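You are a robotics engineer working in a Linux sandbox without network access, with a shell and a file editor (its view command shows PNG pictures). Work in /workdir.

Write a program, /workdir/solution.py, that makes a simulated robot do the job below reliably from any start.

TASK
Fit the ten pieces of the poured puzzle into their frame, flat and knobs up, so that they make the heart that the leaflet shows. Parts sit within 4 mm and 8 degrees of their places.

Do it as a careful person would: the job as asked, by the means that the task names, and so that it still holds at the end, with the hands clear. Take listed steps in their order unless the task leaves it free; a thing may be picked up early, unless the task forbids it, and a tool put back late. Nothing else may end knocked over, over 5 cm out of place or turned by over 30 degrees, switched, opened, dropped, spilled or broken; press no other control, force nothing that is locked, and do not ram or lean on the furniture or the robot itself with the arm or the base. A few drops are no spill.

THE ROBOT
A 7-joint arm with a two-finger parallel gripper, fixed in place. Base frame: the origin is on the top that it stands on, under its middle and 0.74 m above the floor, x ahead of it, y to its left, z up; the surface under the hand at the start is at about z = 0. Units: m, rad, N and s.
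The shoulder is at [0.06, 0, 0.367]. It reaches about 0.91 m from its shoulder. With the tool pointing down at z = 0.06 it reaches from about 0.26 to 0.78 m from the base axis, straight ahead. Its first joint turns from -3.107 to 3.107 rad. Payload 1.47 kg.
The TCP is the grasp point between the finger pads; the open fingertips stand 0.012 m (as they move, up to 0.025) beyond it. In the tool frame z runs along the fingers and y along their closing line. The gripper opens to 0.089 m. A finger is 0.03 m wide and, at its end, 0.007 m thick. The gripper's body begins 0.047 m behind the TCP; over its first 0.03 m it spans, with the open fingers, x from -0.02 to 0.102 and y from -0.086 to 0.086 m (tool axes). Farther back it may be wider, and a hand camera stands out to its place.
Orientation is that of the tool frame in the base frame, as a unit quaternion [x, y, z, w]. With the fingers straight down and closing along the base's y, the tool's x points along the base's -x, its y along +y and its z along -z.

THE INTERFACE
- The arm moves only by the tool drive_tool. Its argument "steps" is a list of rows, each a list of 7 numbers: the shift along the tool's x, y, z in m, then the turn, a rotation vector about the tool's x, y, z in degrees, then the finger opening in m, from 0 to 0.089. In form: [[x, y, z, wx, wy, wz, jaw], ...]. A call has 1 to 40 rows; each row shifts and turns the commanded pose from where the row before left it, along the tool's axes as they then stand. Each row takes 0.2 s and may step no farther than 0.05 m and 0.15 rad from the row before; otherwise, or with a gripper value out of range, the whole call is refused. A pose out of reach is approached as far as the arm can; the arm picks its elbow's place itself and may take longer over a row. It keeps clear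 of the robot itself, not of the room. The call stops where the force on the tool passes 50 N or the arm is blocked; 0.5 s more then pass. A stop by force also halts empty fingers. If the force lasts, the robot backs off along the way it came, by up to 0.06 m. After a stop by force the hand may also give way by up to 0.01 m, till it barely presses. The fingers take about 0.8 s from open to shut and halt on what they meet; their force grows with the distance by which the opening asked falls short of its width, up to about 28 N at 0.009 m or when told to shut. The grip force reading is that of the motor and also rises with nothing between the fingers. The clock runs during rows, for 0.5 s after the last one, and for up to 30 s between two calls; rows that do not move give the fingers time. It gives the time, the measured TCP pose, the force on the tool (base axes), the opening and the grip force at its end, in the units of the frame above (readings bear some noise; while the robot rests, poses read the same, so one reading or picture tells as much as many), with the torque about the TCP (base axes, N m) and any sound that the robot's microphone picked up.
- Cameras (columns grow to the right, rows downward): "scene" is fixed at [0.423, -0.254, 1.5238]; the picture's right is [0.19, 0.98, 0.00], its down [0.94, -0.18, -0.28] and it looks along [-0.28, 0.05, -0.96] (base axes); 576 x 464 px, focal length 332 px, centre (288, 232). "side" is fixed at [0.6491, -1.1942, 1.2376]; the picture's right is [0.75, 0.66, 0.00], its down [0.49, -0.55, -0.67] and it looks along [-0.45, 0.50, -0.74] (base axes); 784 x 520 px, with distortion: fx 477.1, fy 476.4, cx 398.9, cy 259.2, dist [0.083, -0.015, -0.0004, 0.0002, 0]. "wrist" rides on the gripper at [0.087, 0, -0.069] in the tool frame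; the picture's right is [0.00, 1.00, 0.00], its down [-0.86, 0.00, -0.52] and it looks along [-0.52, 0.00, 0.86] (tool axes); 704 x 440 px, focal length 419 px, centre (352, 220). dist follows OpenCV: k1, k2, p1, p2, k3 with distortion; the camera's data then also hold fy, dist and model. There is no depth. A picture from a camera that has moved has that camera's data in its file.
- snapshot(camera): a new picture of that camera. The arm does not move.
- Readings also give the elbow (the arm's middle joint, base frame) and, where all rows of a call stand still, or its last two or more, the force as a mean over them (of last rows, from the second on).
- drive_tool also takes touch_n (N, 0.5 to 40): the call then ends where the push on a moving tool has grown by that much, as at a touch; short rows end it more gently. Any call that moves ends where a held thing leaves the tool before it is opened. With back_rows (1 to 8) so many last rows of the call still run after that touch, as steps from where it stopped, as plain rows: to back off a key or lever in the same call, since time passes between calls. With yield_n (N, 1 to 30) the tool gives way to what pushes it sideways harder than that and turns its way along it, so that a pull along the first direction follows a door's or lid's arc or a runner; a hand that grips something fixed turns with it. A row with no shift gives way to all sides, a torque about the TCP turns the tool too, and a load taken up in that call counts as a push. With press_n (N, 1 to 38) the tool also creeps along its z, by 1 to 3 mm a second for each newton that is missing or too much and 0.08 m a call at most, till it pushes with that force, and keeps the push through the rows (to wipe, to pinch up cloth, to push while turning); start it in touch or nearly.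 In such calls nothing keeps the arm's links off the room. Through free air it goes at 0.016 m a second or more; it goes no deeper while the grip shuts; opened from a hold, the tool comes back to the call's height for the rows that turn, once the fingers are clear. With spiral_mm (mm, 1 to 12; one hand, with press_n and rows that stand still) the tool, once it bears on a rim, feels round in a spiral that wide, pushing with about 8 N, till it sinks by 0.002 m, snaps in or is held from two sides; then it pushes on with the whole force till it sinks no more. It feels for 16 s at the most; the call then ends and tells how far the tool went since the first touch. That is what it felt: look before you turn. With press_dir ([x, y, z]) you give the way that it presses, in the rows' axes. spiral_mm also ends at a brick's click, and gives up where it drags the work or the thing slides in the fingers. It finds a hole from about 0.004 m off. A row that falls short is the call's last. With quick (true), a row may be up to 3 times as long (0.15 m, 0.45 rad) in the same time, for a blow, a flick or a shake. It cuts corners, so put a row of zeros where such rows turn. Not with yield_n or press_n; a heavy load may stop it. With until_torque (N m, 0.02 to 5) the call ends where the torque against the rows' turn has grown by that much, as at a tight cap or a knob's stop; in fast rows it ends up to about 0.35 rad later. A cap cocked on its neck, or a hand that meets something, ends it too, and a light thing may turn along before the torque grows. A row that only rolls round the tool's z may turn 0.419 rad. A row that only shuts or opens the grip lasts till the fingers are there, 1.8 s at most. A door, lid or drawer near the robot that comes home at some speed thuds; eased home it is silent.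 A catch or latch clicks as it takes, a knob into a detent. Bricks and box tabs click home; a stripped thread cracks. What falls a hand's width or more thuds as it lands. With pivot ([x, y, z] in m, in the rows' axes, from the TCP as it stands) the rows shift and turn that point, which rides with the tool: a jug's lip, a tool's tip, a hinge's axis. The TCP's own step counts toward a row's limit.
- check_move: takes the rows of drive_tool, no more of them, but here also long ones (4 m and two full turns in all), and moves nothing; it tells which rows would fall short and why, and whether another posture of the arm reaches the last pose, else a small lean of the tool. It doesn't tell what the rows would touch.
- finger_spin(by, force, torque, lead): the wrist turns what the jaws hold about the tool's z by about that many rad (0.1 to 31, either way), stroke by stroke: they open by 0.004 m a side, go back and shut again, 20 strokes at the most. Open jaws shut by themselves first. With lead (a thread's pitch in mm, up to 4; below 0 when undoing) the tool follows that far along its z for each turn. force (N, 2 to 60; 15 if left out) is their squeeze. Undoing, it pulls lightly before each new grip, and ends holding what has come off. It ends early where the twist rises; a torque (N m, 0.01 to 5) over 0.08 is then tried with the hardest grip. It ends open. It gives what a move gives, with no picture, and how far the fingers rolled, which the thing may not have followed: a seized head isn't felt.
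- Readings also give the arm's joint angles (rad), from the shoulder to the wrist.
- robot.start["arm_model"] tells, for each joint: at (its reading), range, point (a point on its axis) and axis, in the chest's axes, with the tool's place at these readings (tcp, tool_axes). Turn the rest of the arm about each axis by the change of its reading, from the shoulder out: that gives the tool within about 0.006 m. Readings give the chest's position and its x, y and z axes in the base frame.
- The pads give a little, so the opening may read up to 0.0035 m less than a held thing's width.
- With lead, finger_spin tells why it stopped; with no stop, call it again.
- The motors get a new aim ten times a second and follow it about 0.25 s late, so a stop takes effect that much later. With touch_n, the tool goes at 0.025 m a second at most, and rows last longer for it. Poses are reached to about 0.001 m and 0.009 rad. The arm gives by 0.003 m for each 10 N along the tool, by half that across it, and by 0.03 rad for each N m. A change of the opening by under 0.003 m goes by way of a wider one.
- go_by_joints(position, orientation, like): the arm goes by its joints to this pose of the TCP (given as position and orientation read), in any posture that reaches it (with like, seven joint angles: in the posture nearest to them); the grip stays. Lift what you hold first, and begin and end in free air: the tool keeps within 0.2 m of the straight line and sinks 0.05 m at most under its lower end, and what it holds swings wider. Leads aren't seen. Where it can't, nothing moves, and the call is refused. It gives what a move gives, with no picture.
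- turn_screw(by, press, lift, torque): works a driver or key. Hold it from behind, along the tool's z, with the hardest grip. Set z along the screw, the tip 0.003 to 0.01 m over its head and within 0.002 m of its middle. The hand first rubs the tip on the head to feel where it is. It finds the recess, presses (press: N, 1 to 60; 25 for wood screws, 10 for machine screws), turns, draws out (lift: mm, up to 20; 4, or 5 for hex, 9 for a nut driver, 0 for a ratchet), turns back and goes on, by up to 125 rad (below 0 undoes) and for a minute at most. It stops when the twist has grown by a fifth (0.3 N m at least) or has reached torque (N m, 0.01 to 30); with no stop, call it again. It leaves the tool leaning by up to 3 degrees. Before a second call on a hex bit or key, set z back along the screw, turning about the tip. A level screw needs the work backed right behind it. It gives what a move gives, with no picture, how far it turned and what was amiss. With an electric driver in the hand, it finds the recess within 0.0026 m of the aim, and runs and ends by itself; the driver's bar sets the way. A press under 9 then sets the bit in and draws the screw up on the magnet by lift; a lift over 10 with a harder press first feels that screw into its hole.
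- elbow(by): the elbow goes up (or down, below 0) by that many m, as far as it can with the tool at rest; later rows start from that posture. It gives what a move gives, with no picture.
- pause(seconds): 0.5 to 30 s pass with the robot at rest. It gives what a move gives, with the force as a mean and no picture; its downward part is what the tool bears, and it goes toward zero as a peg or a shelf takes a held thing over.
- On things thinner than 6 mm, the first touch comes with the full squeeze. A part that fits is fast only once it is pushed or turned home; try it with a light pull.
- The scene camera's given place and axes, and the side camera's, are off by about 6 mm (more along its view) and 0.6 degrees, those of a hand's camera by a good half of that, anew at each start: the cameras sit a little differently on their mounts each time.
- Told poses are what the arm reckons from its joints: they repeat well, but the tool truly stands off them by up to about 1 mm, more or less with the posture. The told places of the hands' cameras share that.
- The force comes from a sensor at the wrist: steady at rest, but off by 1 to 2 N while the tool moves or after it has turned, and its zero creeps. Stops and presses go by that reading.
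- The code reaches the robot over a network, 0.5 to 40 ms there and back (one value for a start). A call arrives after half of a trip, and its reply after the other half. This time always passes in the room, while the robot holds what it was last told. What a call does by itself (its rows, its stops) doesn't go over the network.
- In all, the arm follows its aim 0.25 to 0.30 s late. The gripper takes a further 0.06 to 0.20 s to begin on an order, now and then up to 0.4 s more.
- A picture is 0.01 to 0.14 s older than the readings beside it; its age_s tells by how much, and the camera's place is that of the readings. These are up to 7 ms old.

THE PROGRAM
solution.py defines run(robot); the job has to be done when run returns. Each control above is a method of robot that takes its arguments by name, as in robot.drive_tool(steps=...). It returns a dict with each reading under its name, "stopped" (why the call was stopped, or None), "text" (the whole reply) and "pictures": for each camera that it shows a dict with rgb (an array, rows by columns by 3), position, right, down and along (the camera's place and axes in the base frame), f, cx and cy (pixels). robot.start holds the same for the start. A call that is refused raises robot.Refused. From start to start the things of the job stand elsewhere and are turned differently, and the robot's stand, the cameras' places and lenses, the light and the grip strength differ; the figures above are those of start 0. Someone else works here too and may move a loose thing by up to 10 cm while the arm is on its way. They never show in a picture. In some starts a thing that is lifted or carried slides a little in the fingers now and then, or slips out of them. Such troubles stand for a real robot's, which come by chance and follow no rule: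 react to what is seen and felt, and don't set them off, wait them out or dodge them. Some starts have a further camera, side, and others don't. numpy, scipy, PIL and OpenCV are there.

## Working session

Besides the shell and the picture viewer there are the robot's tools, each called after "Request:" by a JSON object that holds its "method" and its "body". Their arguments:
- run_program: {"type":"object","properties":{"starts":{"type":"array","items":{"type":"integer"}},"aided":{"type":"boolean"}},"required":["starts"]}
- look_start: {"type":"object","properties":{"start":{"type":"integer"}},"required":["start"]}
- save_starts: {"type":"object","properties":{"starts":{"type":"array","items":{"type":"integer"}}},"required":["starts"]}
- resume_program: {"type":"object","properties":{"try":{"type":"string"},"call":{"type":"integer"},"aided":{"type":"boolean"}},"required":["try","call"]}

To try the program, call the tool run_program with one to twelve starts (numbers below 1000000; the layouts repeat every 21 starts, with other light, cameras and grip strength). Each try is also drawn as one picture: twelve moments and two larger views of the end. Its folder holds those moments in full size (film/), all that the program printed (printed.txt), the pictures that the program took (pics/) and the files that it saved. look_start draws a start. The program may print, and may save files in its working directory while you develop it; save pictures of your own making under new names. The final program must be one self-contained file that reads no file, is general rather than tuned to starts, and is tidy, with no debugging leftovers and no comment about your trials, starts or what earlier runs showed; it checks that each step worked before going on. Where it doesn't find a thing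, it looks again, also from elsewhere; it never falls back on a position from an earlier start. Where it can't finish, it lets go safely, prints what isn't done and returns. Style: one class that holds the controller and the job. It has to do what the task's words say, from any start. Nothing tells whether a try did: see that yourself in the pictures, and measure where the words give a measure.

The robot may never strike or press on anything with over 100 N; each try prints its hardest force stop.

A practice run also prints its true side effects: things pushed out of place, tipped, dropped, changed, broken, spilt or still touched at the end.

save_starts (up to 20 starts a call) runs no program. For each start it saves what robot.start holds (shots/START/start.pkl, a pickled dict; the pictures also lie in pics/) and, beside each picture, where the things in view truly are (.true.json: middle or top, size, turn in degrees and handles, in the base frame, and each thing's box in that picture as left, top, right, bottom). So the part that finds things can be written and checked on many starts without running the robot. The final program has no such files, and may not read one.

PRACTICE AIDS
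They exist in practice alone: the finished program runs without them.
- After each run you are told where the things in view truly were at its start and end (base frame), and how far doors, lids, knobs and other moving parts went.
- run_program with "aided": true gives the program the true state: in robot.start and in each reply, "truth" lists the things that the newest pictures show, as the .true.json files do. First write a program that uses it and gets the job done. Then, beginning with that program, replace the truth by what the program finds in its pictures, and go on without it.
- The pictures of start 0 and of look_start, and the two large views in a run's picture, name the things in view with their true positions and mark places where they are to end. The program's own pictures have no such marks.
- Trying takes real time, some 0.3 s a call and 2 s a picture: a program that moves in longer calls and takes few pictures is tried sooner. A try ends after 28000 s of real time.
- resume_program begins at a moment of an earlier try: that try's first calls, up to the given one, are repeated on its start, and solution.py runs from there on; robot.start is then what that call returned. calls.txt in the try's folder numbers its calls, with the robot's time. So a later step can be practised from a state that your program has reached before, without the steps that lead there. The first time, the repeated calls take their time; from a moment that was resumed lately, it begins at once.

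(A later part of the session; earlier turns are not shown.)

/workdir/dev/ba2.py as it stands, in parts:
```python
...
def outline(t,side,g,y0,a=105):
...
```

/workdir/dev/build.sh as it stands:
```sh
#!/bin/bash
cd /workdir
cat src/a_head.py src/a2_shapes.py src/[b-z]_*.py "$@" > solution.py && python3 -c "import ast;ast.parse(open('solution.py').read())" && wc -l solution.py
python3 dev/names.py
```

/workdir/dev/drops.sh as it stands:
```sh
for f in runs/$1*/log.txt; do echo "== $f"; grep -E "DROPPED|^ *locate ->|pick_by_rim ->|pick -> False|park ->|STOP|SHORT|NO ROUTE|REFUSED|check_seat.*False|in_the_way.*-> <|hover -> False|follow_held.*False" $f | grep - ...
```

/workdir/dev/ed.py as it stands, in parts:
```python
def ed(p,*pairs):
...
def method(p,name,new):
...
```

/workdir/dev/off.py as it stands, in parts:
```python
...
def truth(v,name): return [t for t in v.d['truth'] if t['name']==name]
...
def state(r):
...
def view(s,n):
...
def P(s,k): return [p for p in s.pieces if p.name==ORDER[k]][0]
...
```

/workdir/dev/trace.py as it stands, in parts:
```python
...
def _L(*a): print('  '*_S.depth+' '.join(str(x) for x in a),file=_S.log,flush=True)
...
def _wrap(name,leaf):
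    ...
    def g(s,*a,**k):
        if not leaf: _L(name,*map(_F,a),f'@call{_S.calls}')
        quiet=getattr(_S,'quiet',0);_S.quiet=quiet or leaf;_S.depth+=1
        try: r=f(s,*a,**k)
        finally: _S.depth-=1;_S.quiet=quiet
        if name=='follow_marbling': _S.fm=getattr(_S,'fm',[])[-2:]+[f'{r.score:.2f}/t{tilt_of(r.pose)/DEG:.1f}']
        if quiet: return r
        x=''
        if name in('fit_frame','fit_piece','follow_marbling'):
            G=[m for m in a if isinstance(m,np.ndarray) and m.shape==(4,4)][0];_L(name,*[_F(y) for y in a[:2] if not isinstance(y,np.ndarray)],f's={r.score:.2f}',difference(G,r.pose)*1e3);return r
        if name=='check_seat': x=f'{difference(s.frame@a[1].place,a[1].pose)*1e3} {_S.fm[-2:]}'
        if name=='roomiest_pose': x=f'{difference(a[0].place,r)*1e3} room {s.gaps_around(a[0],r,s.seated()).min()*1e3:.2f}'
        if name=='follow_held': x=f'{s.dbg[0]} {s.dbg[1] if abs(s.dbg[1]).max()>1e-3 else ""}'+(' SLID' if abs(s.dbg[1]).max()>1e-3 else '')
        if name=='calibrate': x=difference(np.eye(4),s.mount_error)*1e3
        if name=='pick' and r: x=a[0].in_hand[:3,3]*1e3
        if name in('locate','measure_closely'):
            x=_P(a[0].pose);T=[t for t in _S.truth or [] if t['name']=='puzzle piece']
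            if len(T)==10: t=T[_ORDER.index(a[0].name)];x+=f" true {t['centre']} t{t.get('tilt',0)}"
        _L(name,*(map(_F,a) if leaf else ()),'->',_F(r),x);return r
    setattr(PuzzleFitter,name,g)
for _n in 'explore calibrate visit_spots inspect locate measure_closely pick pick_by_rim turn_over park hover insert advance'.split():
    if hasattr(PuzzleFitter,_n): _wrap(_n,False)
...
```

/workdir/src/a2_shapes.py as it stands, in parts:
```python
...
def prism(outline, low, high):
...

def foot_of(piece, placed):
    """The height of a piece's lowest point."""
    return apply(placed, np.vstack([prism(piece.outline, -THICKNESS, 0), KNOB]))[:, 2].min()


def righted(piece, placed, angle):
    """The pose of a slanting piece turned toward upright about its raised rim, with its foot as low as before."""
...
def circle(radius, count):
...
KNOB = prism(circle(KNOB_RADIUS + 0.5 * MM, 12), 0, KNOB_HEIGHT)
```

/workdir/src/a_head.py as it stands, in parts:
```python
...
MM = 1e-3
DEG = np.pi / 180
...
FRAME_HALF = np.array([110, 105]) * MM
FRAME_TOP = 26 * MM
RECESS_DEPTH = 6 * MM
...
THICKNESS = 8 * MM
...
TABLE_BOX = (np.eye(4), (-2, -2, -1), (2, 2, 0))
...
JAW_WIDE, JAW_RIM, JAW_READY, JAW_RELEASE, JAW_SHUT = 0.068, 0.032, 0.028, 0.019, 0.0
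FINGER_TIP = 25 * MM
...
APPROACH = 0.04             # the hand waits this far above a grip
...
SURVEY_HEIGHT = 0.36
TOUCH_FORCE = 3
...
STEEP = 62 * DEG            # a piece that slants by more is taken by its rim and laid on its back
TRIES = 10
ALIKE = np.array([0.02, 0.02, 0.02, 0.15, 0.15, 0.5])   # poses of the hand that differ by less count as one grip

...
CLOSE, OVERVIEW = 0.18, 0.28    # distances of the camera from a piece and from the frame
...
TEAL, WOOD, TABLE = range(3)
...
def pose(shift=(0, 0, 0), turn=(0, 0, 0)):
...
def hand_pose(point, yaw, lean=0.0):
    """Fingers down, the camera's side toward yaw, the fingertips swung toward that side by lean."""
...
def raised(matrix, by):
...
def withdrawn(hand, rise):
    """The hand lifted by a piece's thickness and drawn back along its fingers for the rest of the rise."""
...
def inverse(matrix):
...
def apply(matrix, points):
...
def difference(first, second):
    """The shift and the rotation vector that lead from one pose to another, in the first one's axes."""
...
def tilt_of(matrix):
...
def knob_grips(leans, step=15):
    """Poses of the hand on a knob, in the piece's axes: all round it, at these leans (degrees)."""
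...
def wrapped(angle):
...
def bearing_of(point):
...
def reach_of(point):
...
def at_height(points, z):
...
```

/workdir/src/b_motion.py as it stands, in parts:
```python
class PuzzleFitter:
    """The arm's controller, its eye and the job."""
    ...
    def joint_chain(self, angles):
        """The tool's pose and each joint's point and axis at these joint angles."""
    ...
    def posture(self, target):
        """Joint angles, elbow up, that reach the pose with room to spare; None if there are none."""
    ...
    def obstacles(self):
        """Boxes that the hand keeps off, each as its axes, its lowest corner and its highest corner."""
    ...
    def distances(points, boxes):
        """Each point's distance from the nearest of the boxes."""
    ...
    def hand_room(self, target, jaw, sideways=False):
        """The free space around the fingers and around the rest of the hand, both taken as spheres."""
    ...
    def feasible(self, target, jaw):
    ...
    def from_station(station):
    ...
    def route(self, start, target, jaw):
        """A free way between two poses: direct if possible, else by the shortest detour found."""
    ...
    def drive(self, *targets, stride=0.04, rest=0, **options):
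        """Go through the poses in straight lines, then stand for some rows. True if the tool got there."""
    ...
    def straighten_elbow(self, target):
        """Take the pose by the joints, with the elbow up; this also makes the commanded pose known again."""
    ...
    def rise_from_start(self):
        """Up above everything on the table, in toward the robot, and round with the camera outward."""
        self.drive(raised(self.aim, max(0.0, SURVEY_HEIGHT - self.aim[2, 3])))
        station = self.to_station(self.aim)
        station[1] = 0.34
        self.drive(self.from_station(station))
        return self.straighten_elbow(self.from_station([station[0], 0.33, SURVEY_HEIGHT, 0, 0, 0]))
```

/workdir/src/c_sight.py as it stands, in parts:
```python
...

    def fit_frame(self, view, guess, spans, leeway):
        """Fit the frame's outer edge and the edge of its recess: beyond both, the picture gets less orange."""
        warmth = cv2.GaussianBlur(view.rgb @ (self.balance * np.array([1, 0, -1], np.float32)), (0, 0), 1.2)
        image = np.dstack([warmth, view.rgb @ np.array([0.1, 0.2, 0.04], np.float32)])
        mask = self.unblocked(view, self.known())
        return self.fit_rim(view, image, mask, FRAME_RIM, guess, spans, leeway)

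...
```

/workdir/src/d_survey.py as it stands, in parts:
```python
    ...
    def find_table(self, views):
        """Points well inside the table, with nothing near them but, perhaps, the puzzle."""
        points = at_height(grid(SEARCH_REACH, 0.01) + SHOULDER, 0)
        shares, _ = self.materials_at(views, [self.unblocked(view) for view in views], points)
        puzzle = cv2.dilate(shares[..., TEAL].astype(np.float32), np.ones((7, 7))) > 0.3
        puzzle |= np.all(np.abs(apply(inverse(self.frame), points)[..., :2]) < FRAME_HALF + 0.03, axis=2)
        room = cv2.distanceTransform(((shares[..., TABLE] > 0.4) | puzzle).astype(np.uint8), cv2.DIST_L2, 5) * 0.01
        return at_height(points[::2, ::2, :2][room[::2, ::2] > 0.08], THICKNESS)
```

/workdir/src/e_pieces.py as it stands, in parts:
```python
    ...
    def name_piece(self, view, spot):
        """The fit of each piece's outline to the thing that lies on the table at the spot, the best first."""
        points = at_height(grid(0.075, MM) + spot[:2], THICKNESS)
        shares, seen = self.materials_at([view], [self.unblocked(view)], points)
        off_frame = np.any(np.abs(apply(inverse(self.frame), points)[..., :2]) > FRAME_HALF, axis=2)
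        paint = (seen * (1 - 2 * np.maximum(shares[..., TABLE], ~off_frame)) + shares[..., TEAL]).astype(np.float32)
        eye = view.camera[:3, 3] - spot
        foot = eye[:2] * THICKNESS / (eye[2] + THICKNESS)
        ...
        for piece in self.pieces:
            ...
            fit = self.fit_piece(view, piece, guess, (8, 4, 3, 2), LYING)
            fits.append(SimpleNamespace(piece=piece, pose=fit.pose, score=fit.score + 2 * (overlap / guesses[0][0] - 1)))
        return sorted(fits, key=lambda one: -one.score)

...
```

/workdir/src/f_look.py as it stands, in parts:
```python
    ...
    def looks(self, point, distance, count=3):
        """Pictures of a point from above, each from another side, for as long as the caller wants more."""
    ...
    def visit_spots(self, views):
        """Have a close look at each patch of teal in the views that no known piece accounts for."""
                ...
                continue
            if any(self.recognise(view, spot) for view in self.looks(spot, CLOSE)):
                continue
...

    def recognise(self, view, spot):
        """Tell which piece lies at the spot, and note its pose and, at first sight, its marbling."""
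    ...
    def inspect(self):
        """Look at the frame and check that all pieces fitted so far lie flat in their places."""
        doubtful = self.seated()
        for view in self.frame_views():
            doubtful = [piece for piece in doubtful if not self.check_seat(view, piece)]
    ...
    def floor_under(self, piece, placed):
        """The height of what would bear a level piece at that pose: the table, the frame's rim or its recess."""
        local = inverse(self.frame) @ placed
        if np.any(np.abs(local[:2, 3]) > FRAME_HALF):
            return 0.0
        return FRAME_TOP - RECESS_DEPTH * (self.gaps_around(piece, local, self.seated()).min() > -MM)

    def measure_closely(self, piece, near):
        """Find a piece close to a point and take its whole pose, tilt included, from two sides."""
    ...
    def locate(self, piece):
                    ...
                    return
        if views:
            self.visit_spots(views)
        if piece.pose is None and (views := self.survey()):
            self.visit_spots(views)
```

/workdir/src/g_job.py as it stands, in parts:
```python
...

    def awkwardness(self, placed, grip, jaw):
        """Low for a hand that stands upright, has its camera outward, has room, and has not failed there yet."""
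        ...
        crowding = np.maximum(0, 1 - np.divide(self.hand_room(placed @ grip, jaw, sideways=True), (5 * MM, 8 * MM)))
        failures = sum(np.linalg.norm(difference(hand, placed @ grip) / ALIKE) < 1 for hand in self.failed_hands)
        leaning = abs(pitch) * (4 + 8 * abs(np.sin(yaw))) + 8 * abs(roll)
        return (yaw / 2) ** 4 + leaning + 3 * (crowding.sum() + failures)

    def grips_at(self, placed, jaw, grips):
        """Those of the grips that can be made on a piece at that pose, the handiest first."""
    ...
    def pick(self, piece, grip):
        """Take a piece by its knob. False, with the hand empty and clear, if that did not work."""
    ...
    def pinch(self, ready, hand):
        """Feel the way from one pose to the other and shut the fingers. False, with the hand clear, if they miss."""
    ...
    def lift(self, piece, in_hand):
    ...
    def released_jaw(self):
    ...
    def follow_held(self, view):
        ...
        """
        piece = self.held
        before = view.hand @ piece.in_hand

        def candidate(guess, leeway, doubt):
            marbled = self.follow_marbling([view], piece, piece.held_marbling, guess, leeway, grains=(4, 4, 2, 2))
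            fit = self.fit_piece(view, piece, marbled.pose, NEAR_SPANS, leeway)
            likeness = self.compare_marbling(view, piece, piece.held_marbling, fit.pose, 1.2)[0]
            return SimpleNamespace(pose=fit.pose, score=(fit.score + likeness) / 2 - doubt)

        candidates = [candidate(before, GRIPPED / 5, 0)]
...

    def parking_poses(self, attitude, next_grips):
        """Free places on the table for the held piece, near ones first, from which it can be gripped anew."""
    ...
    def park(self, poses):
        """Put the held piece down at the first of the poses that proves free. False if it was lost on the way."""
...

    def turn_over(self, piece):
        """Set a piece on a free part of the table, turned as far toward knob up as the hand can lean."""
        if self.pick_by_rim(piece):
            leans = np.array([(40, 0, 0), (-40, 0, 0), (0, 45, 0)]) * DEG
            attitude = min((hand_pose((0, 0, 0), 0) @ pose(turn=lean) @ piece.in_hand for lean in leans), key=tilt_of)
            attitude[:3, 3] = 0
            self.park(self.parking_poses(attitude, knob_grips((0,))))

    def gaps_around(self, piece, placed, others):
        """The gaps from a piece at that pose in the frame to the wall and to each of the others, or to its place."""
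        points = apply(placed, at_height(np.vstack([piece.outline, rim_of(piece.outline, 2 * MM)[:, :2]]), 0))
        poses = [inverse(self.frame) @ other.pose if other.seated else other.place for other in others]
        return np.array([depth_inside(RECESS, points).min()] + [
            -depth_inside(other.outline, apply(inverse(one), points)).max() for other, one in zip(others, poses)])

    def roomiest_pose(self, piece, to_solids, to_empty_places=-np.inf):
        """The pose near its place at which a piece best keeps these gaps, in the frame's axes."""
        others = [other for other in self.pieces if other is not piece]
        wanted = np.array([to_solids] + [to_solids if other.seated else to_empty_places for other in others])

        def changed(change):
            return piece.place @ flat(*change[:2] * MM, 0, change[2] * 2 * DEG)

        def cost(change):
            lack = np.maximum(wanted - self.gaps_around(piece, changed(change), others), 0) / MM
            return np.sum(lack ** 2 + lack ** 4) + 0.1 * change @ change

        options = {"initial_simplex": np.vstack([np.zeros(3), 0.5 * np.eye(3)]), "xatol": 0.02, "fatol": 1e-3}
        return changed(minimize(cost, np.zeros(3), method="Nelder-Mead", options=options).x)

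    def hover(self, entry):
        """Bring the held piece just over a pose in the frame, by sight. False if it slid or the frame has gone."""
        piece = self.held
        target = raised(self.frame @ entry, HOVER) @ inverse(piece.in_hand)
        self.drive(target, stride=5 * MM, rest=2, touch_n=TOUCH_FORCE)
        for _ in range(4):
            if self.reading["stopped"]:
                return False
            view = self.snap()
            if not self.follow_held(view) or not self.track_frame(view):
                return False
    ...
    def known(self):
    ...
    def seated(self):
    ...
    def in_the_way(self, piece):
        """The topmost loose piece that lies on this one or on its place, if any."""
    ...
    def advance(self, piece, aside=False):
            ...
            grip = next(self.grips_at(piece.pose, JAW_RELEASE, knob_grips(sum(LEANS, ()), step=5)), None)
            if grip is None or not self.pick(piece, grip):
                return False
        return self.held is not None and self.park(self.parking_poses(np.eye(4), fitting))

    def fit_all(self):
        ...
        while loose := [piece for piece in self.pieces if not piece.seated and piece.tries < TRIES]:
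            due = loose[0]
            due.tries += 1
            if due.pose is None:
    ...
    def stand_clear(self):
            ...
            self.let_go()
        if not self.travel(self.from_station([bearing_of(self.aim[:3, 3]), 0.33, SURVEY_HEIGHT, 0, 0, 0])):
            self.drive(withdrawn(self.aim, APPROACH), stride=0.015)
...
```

View /workdir/v/m1.png

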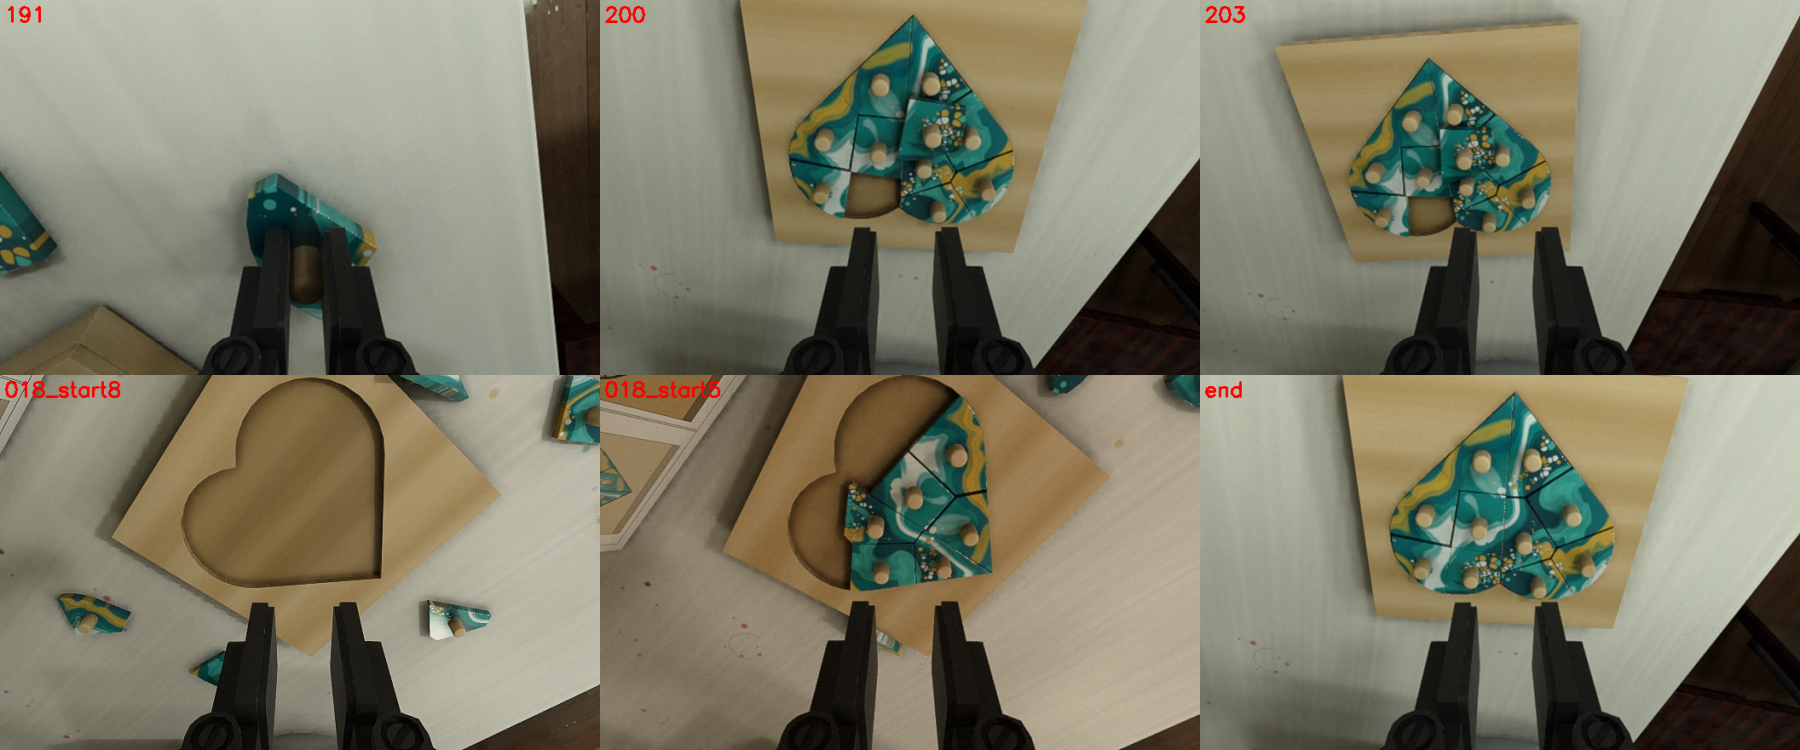

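```bash
cd /workdir && sed -n '440,476p' runs/018_start5/log.txt | grep -v check_seat | sed -E 's/\[\(.*\.\.([0-9]+)\]/[\1]/' | cut -c1-250; cat > /tmp/t6.py <<'EOF'
exec(open('/workdir/dev/off.py').read())
s=state('018_start5')
for n in range(120,137):
    v=view(s,n);t=truth(v,'puzzle frame');print(n,v.call,t and (t[0]['centre'],t[0]['yaw']),end='; ')
for r,n,k in (('018_start8',35,3),('018_start5',179,0)):
    s=state(r);v=view(s,n);p=P(s,k);print('\n',r,(inverse(s.frame)@p.pose)[:3,2:].T,reach_of(p.pose[:3,3]),wrapped(np.arctan2(p.pose[1,2],p.pose[0,2])-bearing_of(p.pose[:3,3]))/DEG)
    for most,jaw,grips in ((0, JAW_RIM, rim_grips), (15, JAW_RIM, rim_grips),(0, JAW_WIDE, width_grips), (30, JAW_RIM, rim_grips)):
        M=righted(p,p.pose,most*DEG);G=[g for g in grips(p) if (M@g)[2,2]<-.5];G.sort(key=lambda g:(M@g)[2,2])
        print(most,jaw,[(round(float((M@g)[2,2]),2),*[round(x*1e3) for x in s.hand_room(M@g,jaw)],int(s.posture(M@g) is not None)) for g in G[:12]])
EOF
python3 /tmp/t6.py
```

```text
    measure_closely -> True (429.5 148.6 13.6 y-25.9 t131.6) true [0.428, 0.149, 0.01] t132
  visit_spots -> None 
locate -> None (429.5 148.6 13.6 y-25.9 t131.6) true [0.428, 0.149, 0.01] t132
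inspect @call447
  fit_frame #131 s=0.99 [-0.08  0.11  0.33  0.5   2.25 -0.09]
inspect -> None 
in_the_way <p5> -> None 
advance <p5> @call449
  turn_over <p5> @call449
    pick_by_rim <p5> @call449
    pick_by_rim -> True 
    park <generator object PuzzleFitter.parking_poses at 0x7f3606370c40> @call455
        STOP call458 stopped in row 8: the force on the tool changed by as much as was asked; the commanded pose now lies on the row's line, as far along as the tool got [0.3886, 0.0968, 0.0476] [0.0, 0.3, 0.7] 0.0079
      lower (388.7 96.7 48.6 y20.6 t140.0) -> -0.0010 
    park -> True 
  turn_over -> None 
advance -> False 
locate <p5> @call460
  search_marbling #132 <p5> [3] 0.1500 -> (382.7 107.9 7.3 y136.7 t1.6)s=0.87 
  measure_closely <p5> [382.69 107.87   7.29] @call463
    search_marbling #133 <p5> [3] 0.0300 -> (383.3 108.7 8.1 y136.3 t0.5)s=0.91 
    follow_marbling [#133] <p5> s=0.91 [-0.   -0.02  0.06 -0.18  0.95  0.28]
    search_marbling #134 <p5> [3] 0.0300 -> (383.5 108.4 8.1 y136.2 t1.4)s=0.89 
    follow_marbling [#133 #134] <p5> s=0.89 [-0.11 -0.11  0.78  0.39 -5.16  0.46]
    follow_marbling [#133 #134] <p5> s=0.89 [ 0.   -0.   -0.01  0.13 -0.38  1.04]
  measure_closely -> True (383.4 108.7 8.0 y136.4 t0.0) true [0.382, 0.11, 0.012] t0
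locate -> None (383.4 108.7 8.0 y136.4 t0.0) true [0.382, 0.11, 0.012] t0
inspect @call467
  fit_frame #135 s=0.08 [ 3.98 -0.62  0.22  0.19 -0.03 10.65]
  find_frame [#135] -> (407.9 343.0 26.0 y10.3 t0.0) 
  fit_frame #136 s=0.98 [-0.31 -0.06  0.19  0.5   1.58  1.  ]
120 414 ([0.394, 0.343, 0.013], 3.0); 121 417 ([0.394, 0.343, 0.013], 3.0); 122 421 ([0.394, 0.343, 0.013], 3.0); 123 430 ([0.394, 0.343, 0.013], 3.0); 124 432 ([0.394, 0.343, 0.013], 3.0); 125 434 ([0.394, 0.343, 0.013], 3.0); 126 436 ([0.394, 0.343, 0.013], 3.0); 127 439 ([0.394, 0.343, 0.013], 3.0); 128 442 ([0.394, 0.343, 0.013], 3.0); 129 444 ([0.394, 0.343, 0.013], 3.0); 130 447 ([0.394, 0.343, 0.013], 3.0); 131 449 ([0.394, 0.343, 0.013], 3.0); 132 463 ([0.408, 0.344, 0.013], 10.0); 133 465 ([0.408, 0.344, 0.013], 10.0); 134 467 ([0.408, 0.344, 0.013], 10.0); 135 469 ([0.408, 0.344, 0.013], 10.0); 136 471 ([0.408, 0.344, 0.013], 10.0); 
 018_start8 [[-0.76  0.16 -0.63]
 [ 0.13  0.   -0.01]] 0.47283167093291134 137.9548315347236
0 0.032 [(-0.78, -4, -5, 0), (-0.78, -4, -5, 0), (-0.75, -4, -7, 0), (-0.75, -4, -7, 1), (-0.67, -4, -11, 0), (-0.67, -4, -11, 1), (-0.55, -4, -18, 0), (-0.55, -4, -18, 1)]
15 0.032 [(-0.91, -4, 9, 0), (-0.91, -4, 9, 1), (-0.88, -4, 8, 0), (-0.88, -4, 8, 1), (-0.79, -4, 3, 0), (-0.79, -4, 3, 1), (-0.65, -4, -6, 0), (-0.65, -4, -6, 1)]
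0 0.068 [(-0.78, -4, -1, 1), (-0.63, -4, -11, 1), (-0.63, -4, -11, 1), (-0.63, -4, -7, 1), (-0.63, -4, -7, 1), (-0.59, -4, -13, 0), (-0.59, -4, -13, 1)]
30 0.032 [(-0.99, -3, 22, 1), (-0.99, -3, 22, 1), (-0.95, -4, 20, 0), (-0.95, -4, 20, 1), (-0.86, -4, 14, 0), (-0.86, -4, 14, 1), (-0.7, -4, 6, 0), (-0.7, -4, 4, 1)]

 018_start5 [[ 0.6   0.   -0.8 ]
 [-0.12 -0.05 -0.01]] 0.3588364968091417 -38.762308719497824
0 0.032 [(-0.58, -4, -20, 1), (-0.58, -4, -20, 1), (-0.53, -4, -22, 1), (-0.53, -4, -22, 1), (-0.51, -4, -20, 1), (-0.51, -4, -20, 1)]
15 0.032 [(-0.76, -4, -2, 1), (-0.76, -4, -2, 1), (-0.69, -4, -11, 1), (-0.69, -4, -11, 1), (-0.67, -4, -7, 1), (-0.67, -4, -7, 1), (-0.57, -4, -14, 1), (-0.57, -4, -13, 1), (-0.54, -4, -14, 1), (-0.54, -4, -14, 1)]
0 0.068 [(-0.94, -4, 18, 1), (-0.84, -4, 3, 1), (-0.8, -4, 7, 0), (-0.8, -4, 12, 0), (-0.8, -4, 0, 0), (-0.8, -4, 0, 0), (-0.8, -4, 0, 0), (-0.8, -4, 0, 0), (-0.8, -4, 2, 0), (-0.8, -4, 2, 0), (-0.8, -4, 0, 0), (-0.8, -4, 0, 0)]
30 0.032 [(-0.89, -4, 12, 1), (-0.89, -4, 12, 1), (-0.81, -4, 3, 1), (-0.81, -4, 3, 1), (-0.78, -4, 9, 1), (-0.78, -4, 9, 1), (-0.67, -4, -8, 1), (-0.67, -4, 2, 1), (-0.63, -4, 0, 1), (-0.63, -4, 0, 1)]
```

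```bash
cd /workdir && sed -n '449,461p' runs/018_start5/calls.txt | tr '\n' ';'; cat > /tmp/t6.py <<'EOF'
exec(open('/workdir/dev/off.py').read())
s=state('018_start5');v=view(s,131);p=P(s,5);s.failed_hands=[]
for most,jaw,grips in ((0, JAW_RIM, rim_grips), (15, JAW_RIM, rim_grips)):
    M=righted(p,p.pose,most*DEG);G=[g for g in grips(p) if (M@g)[2,2]<-.65]
    g=next(s.grips_at(M,jaw,G),None)
    if g is not None: print('\n',most,M@g,s.hand_room(M@g,jaw),'\n',(inverse(s.frame)@M@g)[:3]*[1,1,1,1e3]);break
import re
for f in sorted(glob.glob('runs/*/log.txt')):
    L=re.findall(r'find_frame.*-> (\(.*\))',open(f).read())
    if len(L)>1: print(f,L[:3])
EOF
python3 /tmp/t6.py
```

```text
449 1020.8 s snapshot;450 1025.7 s drive_tool;451 1030.7 s go_by_joints;452 1031.5 s drive_tool;453 1033.6 s drive_tool;454 1035.2 s drive_tool;455 1039.0 s drive_tool;456 1043.3 s drive_tool;457 1046.3 s drive_tool;458 1048.6 s drive_tool;459 1049.7 s drive_tool;460 1051.5 s drive_tool;461 1053.6 s drive_tool;
 0 [[-0.02  0.73  0.69  0.41]
 [ 0.96 -0.17  0.22  0.14]
 [ 0.28  0.66 -0.7   0.04]
 [ 0.    0.    0.    1.  ]] (np.float64(0.0024355805882626622), np.float64(0.01397618941453432)) 
 [[   0.04    0.71    0.7     2.43]
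 [   0.96   -0.22    0.17 -201.98]
 [   0.28    0.67   -0.69   13.73]]
runs/012_start9/log.txt ['(409.8 352.3 26.0 y6.2 t0.0)', '(353.2 363.7 26.0 y7.7 t0.0)']
runs/018_start5/log.txt ['(398.3 344.7 26.0 y3.5 t0.0)', '(407.9 343.0 26.0 y10.3 t0.0)']
```

```bash
cd /workdir && cat > /tmp/t7.py <<'EOF'
import glob,collections
for pat in ('01[2-5]','018'):
    D=collections.Counter()
    for f in glob.glob(f'/workdir/runs/{pat}*/calls.txt'):
        L=[l.split() for l in open(f) if l[0].isdigit()]
        for i,(a,b) in enumerate(zip(L,L[1:])):
            if b[3]=='go_by_joints' and i>4: D[round(float(b[1])-float(a[1]),1)]+=1
    print(sorted(D.items()))
EOF
python3 /tmp/t7.py; cat > solution.py <<'EOF'
def run(robot):
    r = robot.start
    print({k: r[k] for k in ("joint angles", "position", "stopped")})
EOF
```

```text
[(0.8, 1), (0.9, 32), (1.0, 227), (1.1, 333), (1.2, 191), (1.3, 111), (1.4, 85), (1.5, 39), (1.6, 42), (1.7, 14), (1.8, 6), (1.9, 6), (2.0, 1), (2.2, 1), (3.2, 1), (4.5, 1)]
[(0.8, 2), (0.9, 23), (1.0, 101), (1.1, 123), (1.2, 51), (1.3, 32), (1.4, 26), (1.5, 11), (1.6, 7), (1.7, 6), (1.8, 3), (2.1, 1), (2.2, 2), (2.3, 1), (3.1, 1), (3.6, 1), (3.7, 1), (3.8, 1), (4.2, 1), (4.6, 1), (5.0, 1)]
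```

Request:
{"method": "resume_program", "body": {"try": "018_start5", "call": 451}}

```text
start 5: the program ran to its end; ended at 1031 s after 0 calls; force stops 0; side effects: none; picture: runs/019_start5/film.png
truly, at the start (base frame, m): puzzle frame middle [0.394, 0.343, 0.013], turned 3.0 degrees; puzzle piece middle [0.742, 0.402, 0.012], turned -13.0 degrees; puzzle piece middle [0.568, 0.346, 0.012], turned -147.0 degrees; puzzle piece middle [0.265, 0.142, 0.012], turned 42.0 degrees; puzzle piece middle [0.208, 0.401, 0.012], turned -80.0 degrees; puzzle piece middle [0.407, 0.165, 0.012], turned -113.0 degrees; puzzle piece middle [0.089, 0.356, 0.012], turned 135.0 degrees; puzzle piece middle [0.741, 0.142, 0.012], turned 6.0 degrees; puzzle piece middle [0.624, 0.259, 0.012], turned 98.0 degrees; puzzle piece middle [0.094, 0.492, 0.012], turned -163.0 degrees; puzzle piece middle [0.658, 0.408, 0.012], turned 86.0 degrees
truly, at the end (base frame, m): puzzle frame middle [0.408, 0.344, 0.013], turned 10.0 degrees; puzzle piece middle [0.742, 0.402, 0.012], turned -13.0 degrees; puzzle piece middle [0.568, 0.345, 0.012], turned -147.0 degrees; puzzle piece middle [0.265, 0.142, 0.012], turned 42.0 degrees; puzzle piece middle [0.395, 0.287, 0.032], turned 10.0 degrees; puzzle piece middle [0.361, 0.324, 0.032], turned 10.0 degrees; puzzle piece middle [0.428, 0.149, 0.01], turned -26.0 degrees; puzzle piece middle [0.443, 0.294, 0.032], turned 10.0 degrees; puzzle piece middle [0.624, 0.259, 0.012], turned 98.0 degrees; puzzle piece middle [0.471, 0.349, 0.032], turned 11.0 degrees; puzzle piece middle [0.658, 0.408, 0.012], turned 86.0 degrees; puzzle leaflet middle [0.414, 0.583, 0.133], turned -1.0 degrees
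{'joint angles': [0.642, 0.862, -0.134, 2.925, 0.103, -1.415, -0.944], 'position': [0.3779, 0.1307, 0.0798], 'stopped': None}
```

```bash
cd /workdir && cat > /tmp/e1.py <<'EOF'
exec(open('/workdir/dev/ed.py').read())
method('b_motion.py','travel','''
    def follow_route(self, target):
        way = self.route(self.aim, target, self.jaw)
        return way is not None and self.drive(*way, rest=2)

    def posture_drift(self):
        """How far the joints are from the elbow-up posture, and how far the hand would sway on their way there."""
        wanted = self.posture(self.aim)
        if wanted is None:
            return 0.0, 0.0
        tools = [self.joint_chain(angles)[0] for angles in np.linspace(wanted, self.reading["joint angles"], 7)]
        sway = max(np.linalg.norm(difference(tools[0], tool) * (1, 1, 1, 0.2, 0.2, 0.1)) for tool in tools)
        return np.abs(wanted - self.reading["joint angles"]).max(), sway

    def home(self):
        return self.from_station([bearing_of(self.aim[:3, 3]), 0.33, SURVEY_HEIGHT, 0, 0, 0])

    def travel(self, target):
        """Take the empty hand to a pose in free air, and bring the elbow back up where the hand has room for that."""
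        if self.posture_drift()[0] > 1.2 and self.follow_route(self.home()):
            self.straighten_elbow(self.aim)
        if not self.follow_route(target):
            return False
        drift, sway = self.posture_drift()
        if drift > 0.2 and min(self.hand_room(target, self.jaw)) > 1.3 * sway:
            self.straighten_elbow(target)
        return True
''')
ed('b_motion.py','return self.straighten_elbow(self.from_station([station[0], 0.33, SURVEY_HEIGHT, 0, 0, 0]))','self.straighten_elbow(self.home())')
ed('g_job.py','self.travel(self.from_station([bearing_of(self.aim[:3, 3]), 0.33, SURVEY_HEIGHT, 0, 0, 0]))','self.travel(self.home())',
'''        failures = sum(np.linalg.norm(difference(hand, placed @ grip) / ALIKE) < 1 for hand in self.failed_hands)
''','','3 * (crowding.sum() + failures)','3 * (crowding.sum() + self.failures_at(placed @ grip))',
'''    def awkwardness(''','''    def failures_at(self, hand):
        return sum(np.linalg.norm(difference(failed, hand) / ALIKE) < 1 for failed in self.failed_hands)

    def awkwardness(''',
'''        piece = self.held
        grip, jaw = inverse(piece.in_hand), self.released_jaw()
        boxes = [box for box in self.obstacles() if box is not TABLE_BOX]
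        boxes += [(other.pose, (*other.outline.min(axis=0), -THICKNESS), (*other.outline.max(axis=0), 0))
                  for other in self.known() if other is not piece]
        spots = [spot for spot, room in zip(self.table_spots, self.distances(self.table_spots, boxes))
                 if room > 0.065 and 0.3 < reach_of(spot) < 0.6]
        spots.sort(key=lambda spot: np.linalg.norm(spot - piece.pose[:3, 3]))
''','''        piece = self.held
        grip, jaw, spots = inverse(piece.in_hand), self.released_jaw(), self.free_spots(piece)
''',
'''    def parking_poses(''','''    def room_for(self, piece, points):
        """How far each point is from everything but the table and that piece."""
        boxes = [box for box in self.obstacles() if box is not TABLE_BOX and box[0] is not piece.pose]
        boxes += [(other.pose, (*other.outline.min(axis=0), -THICKNESS), (*other.outline.max(axis=0), 0))
                  for other in self.known() if other is not piece]
        return self.distances(points, boxes)

    def free_spots(self, piece):
        """Points of the table that are in easy reach and have room for a piece, the nearest to it first."""
        spots = [spot for spot, room in zip(self.table_spots, self.room_for(piece, self.table_spots))
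                 if room > 0.065 and 0.3 < reach_of(spot) < 0.6]
        return sorted(spots, key=lambda spot: np.linalg.norm(spot - piece.pose[:3, 3]))

    def parking_poses(''',
'''            if grip is None or not self.pick(piece, grip):
                return False
''','''            if grip is None:
                self.shove(piece)
            if grip is None or not self.pick(piece, grip):
                return False
''',
'            due = loose[0]\n','            due = min(loose, key=lambda piece: piece.pose is None and piece.tries > 1)\n')
method('g_job.py','pick_by_rim','''
    def rim_holds(self, piece):
        """Ways to take a steep or overturned piece, each as the opening, the hand's pose and the grip.

        Best is its raised rim, which the fingers may stand up a little as they shut; else they span its width.
        """
        for most, jaw, grips in ((0, JAW_RIM, rim_grips), (15, JAW_RIM, rim_grips),
                                 (0, JAW_WIDE, width_grips), (30, JAW_RIM, rim_grips)):
            placed = righted(piece, piece.pose, np.clip(tilt_of(piece.pose) - np.pi / 2, -most * DEG, most * DEG))
            untried = [grip for grip in grips(piece) if (placed @ grip)[2, 2] < -0.65 and not self.failures_at(placed @ grip)]
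            yield from ((jaw, placed @ grip, grip) for grip in self.grips_at(placed, jaw, untried))
''')
method('g_job.py','turn_over','''
    def turn_over(self, piece):
        """Set a piece on a free part of the table, turned as far toward knob up as the hand can lean."""
        for jaw, hand, grip in self.rim_holds(piece):
            self.jaw = jaw
            self.failed_hands.append(hand)
            if self.travel(withdrawn(hand, APPROACH)):
                break
        else:
            self.shove(piece)
            return
        if self.pinch(hand @ pose((0, 0, -0.03)), hand) and self.lift(piece, inverse(grip)):
            leans = np.array([(40, 0, 0), (-40, 0, 0), (0, 45, 0)]) * DEG
            attitude = min((hand_pose((0, 0, 0), 0) @ pose(turn=lean) @ piece.in_hand for lean in leans), key=tilt_of)
            attitude[:3, 3] = 0
            self.park(self.parking_poses(attitude, knob_grips((0,))))

    def strokes(self, piece):
        """First and last poses of the shut fingers for pushing a piece toward a free part of the table."""
        middle, solid = piece.pose[:3, 3], solid_of(piece, piece.pose)
        goal = next(iter(self.free_spots(piece)), self.frame[:3, 3])
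        ways = at_height(circle(1, 12), 0)
        gains = self.room_for(piece, middle + SHOVE * ways) - 0.5 * np.linalg.norm(middle + SHOVE * ways - goal, axis=1)
        heights = np.arange(solid[:, 2].min() + 3 * MM, solid[:, 2].max() - 2 * MM, 2 * MM)
        for way, height, turn in product(ways[np.argsort(-gains)[:8]], heights, np.array([90, -90, 0, 180]) * DEG):
            start = middle + way * (np.min((solid - middle) @ way) - 0.012 - 0.007 * abs(np.cos(turn)))
            first = hand_pose((*start[:2], height + FINGER_TIP), np.arctan2(way[1], way[0]) + turn)
            yield first, pose(SHOVE * way) @ first

    def shove(self, piece):
        """Push a piece that offers no grip a little way, so that it comes to lie differently."""
        strokes = list(self.strokes(piece))
        placed, piece.pose = piece.pose, None
        stroke = next(((first, last) for first, last in strokes if not self.failures_at(first) and all(
            self.feasible(one, JAW_SHUT) for one in (first, (first + last) / 2, last, raised(first, 0.06)))), None)
        piece.pose, self.jaw = placed, JAW_SHUT
        if stroke is not None:
            self.failed_hands.append(stroke[0])
            if self.travel(raised(stroke[0], 0.06)):
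                self.drive(*stroke, stride=5 * MM, touch_n=TOUCH_FORCE)
                self.drive(raised(self.aim, 0.06), stride=0.015)
        self.jaw = JAW_READY
''')
ed('a2_shapes.py','''def foot_of(piece, placed):
    """The height of a piece's lowest point."""
    return apply(placed, np.vstack([prism(piece.outline, -THICKNESS, 0), KNOB]))[:, 2].min()''','''def solid_of(piece, placed):
    return apply(placed, np.vstack([prism(piece.outline, -THICKNESS, 0), KNOB]))


def foot_of(piece, placed):
    return solid_of(piece, placed)[:, 2].min()''')
ed('a_head.py','TRIES = 10\n','SHOVE = 0.045               # how far the fingers push a piece that offers no grip\nTRIES = 12                  # for each piece\n')
ed('f_look.py','''        doubtful = self.seated()
''','''        doubtful = [piece for piece in self.seated() if self.in_the_way(piece) is None]
''','all pieces fitted so far lie flat in their places.','the pieces fitted so far, unless covered, lie flat in their places.',
'''        if views:
            self.visit_spots(views)
''','''        if views:
            self.visit_spots(views)
        if views and piece.pose is None:
            self.measure_closely(piece, last[:3, 3])
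''',
'''            if any(self.recognise(view, spot) for view in self.looks(spot, CLOSE)):''','''            if not self.on_frame(spot) and any(self.recognise(view, spot) for view in self.looks(spot, CLOSE)):''',
'''        local = inverse(self.frame) @ placed
        if np.any(np.abs(local[:2, 3]) > FRAME_HALF):
            return 0.0
        return FRAME_TOP - RECESS_DEPTH * (self.gaps_around(piece, local, self.seated()).min() > -MM)
''','''        if not self.on_frame(placed[:3, 3]):
            return 0.0
        sunk = self.gaps_around(piece, inverse(self.frame) @ placed, self.seated()).min() > -MM
        return FRAME_TOP - RECESS_DEPTH * sunk
''')
ed('c_sight.py','''    def fit_frame(''','''    def on_frame(self, points, margin=0.0):
        return np.all(np.abs(apply(inverse(self.frame), points)[..., :2]) < FRAME_HALF + margin, axis=-1)

    def fit_frame(''')
ed('d_survey.py','np.all(np.abs(apply(inverse(self.frame), points)[..., :2]) < FRAME_HALF + 0.03, axis=2)','self.on_frame(points, 0.03)')
ed('e_pieces.py','''        off_frame = np.any(np.abs(apply(inverse(self.frame), points)[..., :2]) > FRAME_HALF, axis=2)
        paint = (seen * (1 - 2 * np.maximum(shares[..., TABLE], ~off_frame)) + shares[..., TEAL]).astype(np.float32)
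''','''        bare = np.maximum(shares[..., TABLE], self.on_frame(points))
        paint = (seen * (1 - 2 * bare) + shares[..., TEAL]).astype(np.float32)
''','''            fits.append(SimpleNamespace(piece=piece, pose=fit.pose, score=fit.score + 2 * (overlap / guesses[0][0] - 1)))
''','''            shortfall = (guesses[0][0] - overlap) / max(guesses[0][0], 1)
            fits.append(SimpleNamespace(piece=piece, pose=fit.pose, score=(fit.score - 2 * shortfall) * (overlap > 0)))
''')
s=open('/workdir/dev/trace.py').read()
s=s.replace("pick_by_rim turn_over","shove pinch turn_over")
s=s.replace("def run(robot):","""_se=PuzzleFitter.straighten_elbow
def _st(s,t):
    d=s.posture_drift();c=s.reading['clock'];r=_se(s,t)
    if d[0]>1: _L('ELBOW',f'drift {d[0]:.2f} sway {d[1]*1e3:.0f} room {min(s.hand_room(t,s.jaw))*1e3:.0f} z {t[2,3]:.2f} took {s.reading["clock"]-c:.1f}')
    return r
PuzzleFitter.straighten_elbow=_st
_tv=PuzzleFitter.travel
def _t(s,t):
    r=_tv(s,t);d=s.posture_drift()
    if r and d[0]>.2: _L('DRIFT LEFT',f'{d[0]:.2f} sway {d[1]*1e3:.0f} room {min(s.hand_room(t,s.jaw))*1e3:.0f} z {t[2,3]:.2f}')
    return r
PuzzleFitter.travel=_t
def run(robot):""")
s=s.replace("        if name=='calibrate'","        if name=='pinch': x=s.reading['opening']\n        if name=='calibrate'")
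open('/workdir/dev/trace.py','w').write(s)
EOF
python3 /tmp/e1.py; sed -i 's/pick_by_rim ->/turn_over <|shove <|pinch -> False|find_frame \\[#[0-9]*\\]/; s/|park ->/|park -> False/' dev/drops.sh; dev/build.sh dev/trace.py dev/drop.py; rm -rf runs/018*/pics
```

```text
1640 solution.py
```

Request:
{"method": "run_program", "body": {"starts": [8,5,11], "aided": true}}

```text
start 8: the program ran to its end; ended at 1896 s after 867 calls; force stops 0; side effects: none; picture: runs/020_start8/film.png
truly, at the start (base frame, m): puzzle frame middle [0.424, 0.002, 0.013], turned -40.0 degrees; puzzle piece middle [0.742, -0.143, 0.012], turned 143.0 degrees; puzzle piece middle [0.493, -0.205, 0.012], turned -119.0 degrees; puzzle piece middle [0.297, -0.15, 0.012], turned -12.0 degrees; puzzle piece middle [0.261, 0.296, 0.012], turned -106.0 degrees; puzzle piece middle [0.225, 0.085, 0.012], turned -81.0 degrees; puzzle piece middle [0.375, 0.325, 0.012], turned -113.0 degrees; puzzle piece middle [0.656, -0.049, 0.012], turned -77.0 degrees; puzzle piece middle [0.415, -0.288, 0.012], turned 149.0 degrees; puzzle piece middle [0.312, 0.204, 0.012], turned 14.0 degrees; puzzle piece middle [0.657, -0.215, 0.012], turned 128.0 degrees
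truly, at the end (base frame, m): puzzle frame middle [0.424, 0.002, 0.013], turned -40.0 degrees; puzzle piece middle [0.395, 0.069, 0.032], turned -40.0 degrees; puzzle piece middle [0.432, 0.064, 0.032], turned -41.0 degrees; puzzle piece middle [0.417, 0.027, 0.032], turned -39.0 degrees; puzzle piece middle [0.372, -0.025, 0.032], turned -40.0 degrees; puzzle piece middle [0.379, 0.025, 0.032], turned -40.0 degrees; puzzle piece middle [0.443, -0.008, 0.032], turned -40.0 degrees; puzzle piece middle [0.41, -0.057, 0.032], turned -40.0 degrees; puzzle piece middle [0.475, 0.025, 0.032], turned -40.0 degrees; puzzle piece middle [0.469, -0.043, 0.032], turned -39.0 degrees; puzzle piece middle [0.504, -0.006, 0.032], turned -39.0 degrees; puzzle leaflet middle [0.628, 0.204, 0.133], turned -45.0 degrees
All ten pieces lie in their places.
clock 1896.1 calls 867 pics 248 cpu 454 tries [9, 3, 3, 3, 3, 3, 3, 2, 2, 2]

start 5: the program ran to its end; ended at 6275 s after 1951 calls; force stops 0; side effects: none; picture: runs/020_start5/film.png
truly, at the start (base frame, m): puzzle frame middle [0.394, 0.343, 0.013], turned 3.0 degrees; puzzle piece middle [0.742, 0.402, 0.012], turned -13.0 degrees; puzzle piece middle [0.568, 0.346, 0.012], turned -147.0 degrees; puzzle piece middle [0.265, 0.142, 0.012], turned 42.0 degrees; puzzle piece middle [0.208, 0.401, 0.012], turned -80.0 degrees; puzzle piece middle [0.407, 0.165, 0.012], turned -113.0 degrees; puzzle piece middle [0.089, 0.356, 0.012], turned 135.0 degrees; puzzle piece middle [0.741, 0.142, 0.012], turned 6.0 degrees; puzzle piece middle [0.624, 0.259, 0.012], turned 98.0 degrees; puzzle piece middle [0.094, 0.492, 0.012], turned -163.0 degrees; puzzle piece middle [0.658, 0.408, 0.012],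 turned 86.0 degrees
truly, at the end (base frame, m): puzzle frame middle [0.394, 0.343, 0.013], turned 3.0 degrees; puzzle piece middle [0.248, 0.264, 0.02], turned 131.0 degrees; puzzle piece middle [0.358, 0.395, 0.032], turned 3.0 degrees; puzzle piece middle [0.371, 0.356, 0.032], turned 4.0 degrees; puzzle piece middle [0.374, 0.288, 0.032], turned 3.0 degrees; puzzle piece middle [0.345, 0.329, 0.032], turned 3.0 degrees; puzzle piece middle [0.415, 0.349, 0.032], turned 4.0 degrees; puzzle piece middle [0.423, 0.289, 0.032], turned 4.0 degrees; puzzle piece middle [0.415, 0.394, 0.032], turned 3.0 degrees; puzzle piece middle [0.457, 0.34, 0.032], turned 3.0 degrees; puzzle piece middle [0.269, 0.232, 0.023], turned -76.0 degrees
Not in place: left outer lobe, right outer lobe.
clock 6275.2 calls 1951 pics 733 cpu 2677 tries [3, 3, 3, 3, 2, 2, 12, 12, 2, 3]

start 11: the program ran to its end; ended at 1180 s after 651 calls; force stops 0; side effects: none; picture: runs/020_start11/film.png
truly, at the start (base frame, m): puzzle frame middle [0.303, -0.275, 0.013], turned -90.0 degrees; puzzle piece middle [0.039, -0.543, 0.012], turned -99.0 degrees; puzzle piece middle [0.176, -0.455, 0.012], turned -21.0 degrees; puzzle piece middle [0.051, -0.176, 0.012], turned 17.0 degrees; puzzle piece middle [0.304, 0.073, 0.012], turned 172.0 degrees; puzzle piece middle [0.327, -0.056, 0.012], turned -61.0 degrees; puzzle piece middle [0.52, 0.018, 0.012], turned 48.0 degrees; puzzle piece middle [0.345, -0.443, 0.012], turned -103.0 degrees; puzzle piece middle [0.054, -0.304, 0.012], turned -61.0 degrees; puzzle piece middle [0.168, -0.019, 0.012], turned -59.0 degrees; puzzle piece middle [0.432, -0.608, 0.012], turned -94.0 degrees; puzzle leaflet middle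 [0.527, -0.284, 0.133], turned -88.0 degrees
truly, at the end (base frame, m): puzzle frame middle [0.303, -0.275, 0.013], turned -90.0 degrees; puzzle piece middle [0.338, -0.209, 0.032], turned -90.0 degrees; puzzle piece middle [0.357, -0.241, 0.032], turned -90.0 degrees; puzzle piece middle [0.318, -0.252, 0.032], turned -89.0 degrees; puzzle piece middle [0.249, -0.252, 0.032], turned -89.0 degrees; puzzle piece middle [0.291, -0.226, 0.032], turned -89.0 degrees; puzzle piece middle [0.308, -0.295, 0.032], turned -90.0 degrees; puzzle piece middle [0.248, -0.3, 0.032], turned -90.0 degrees; puzzle piece middle [0.355, -0.298, 0.032], turned -90.0 degrees; puzzle piece middle [0.299, -0.338, 0.032], turned -89.0 degrees; puzzle piece middle [0.35, -0.34, 0.032], turned -90.0 degrees; puzzle leaflet middle [0.527, -0.284, 0.133], turned -88.0 degrees
All ten pieces lie in their places.
clock 1180.4 calls 651 pics 184 cpu 194 tries [2, 3, 3, 3, 3, 4, 3, 2, 2, 3]
```

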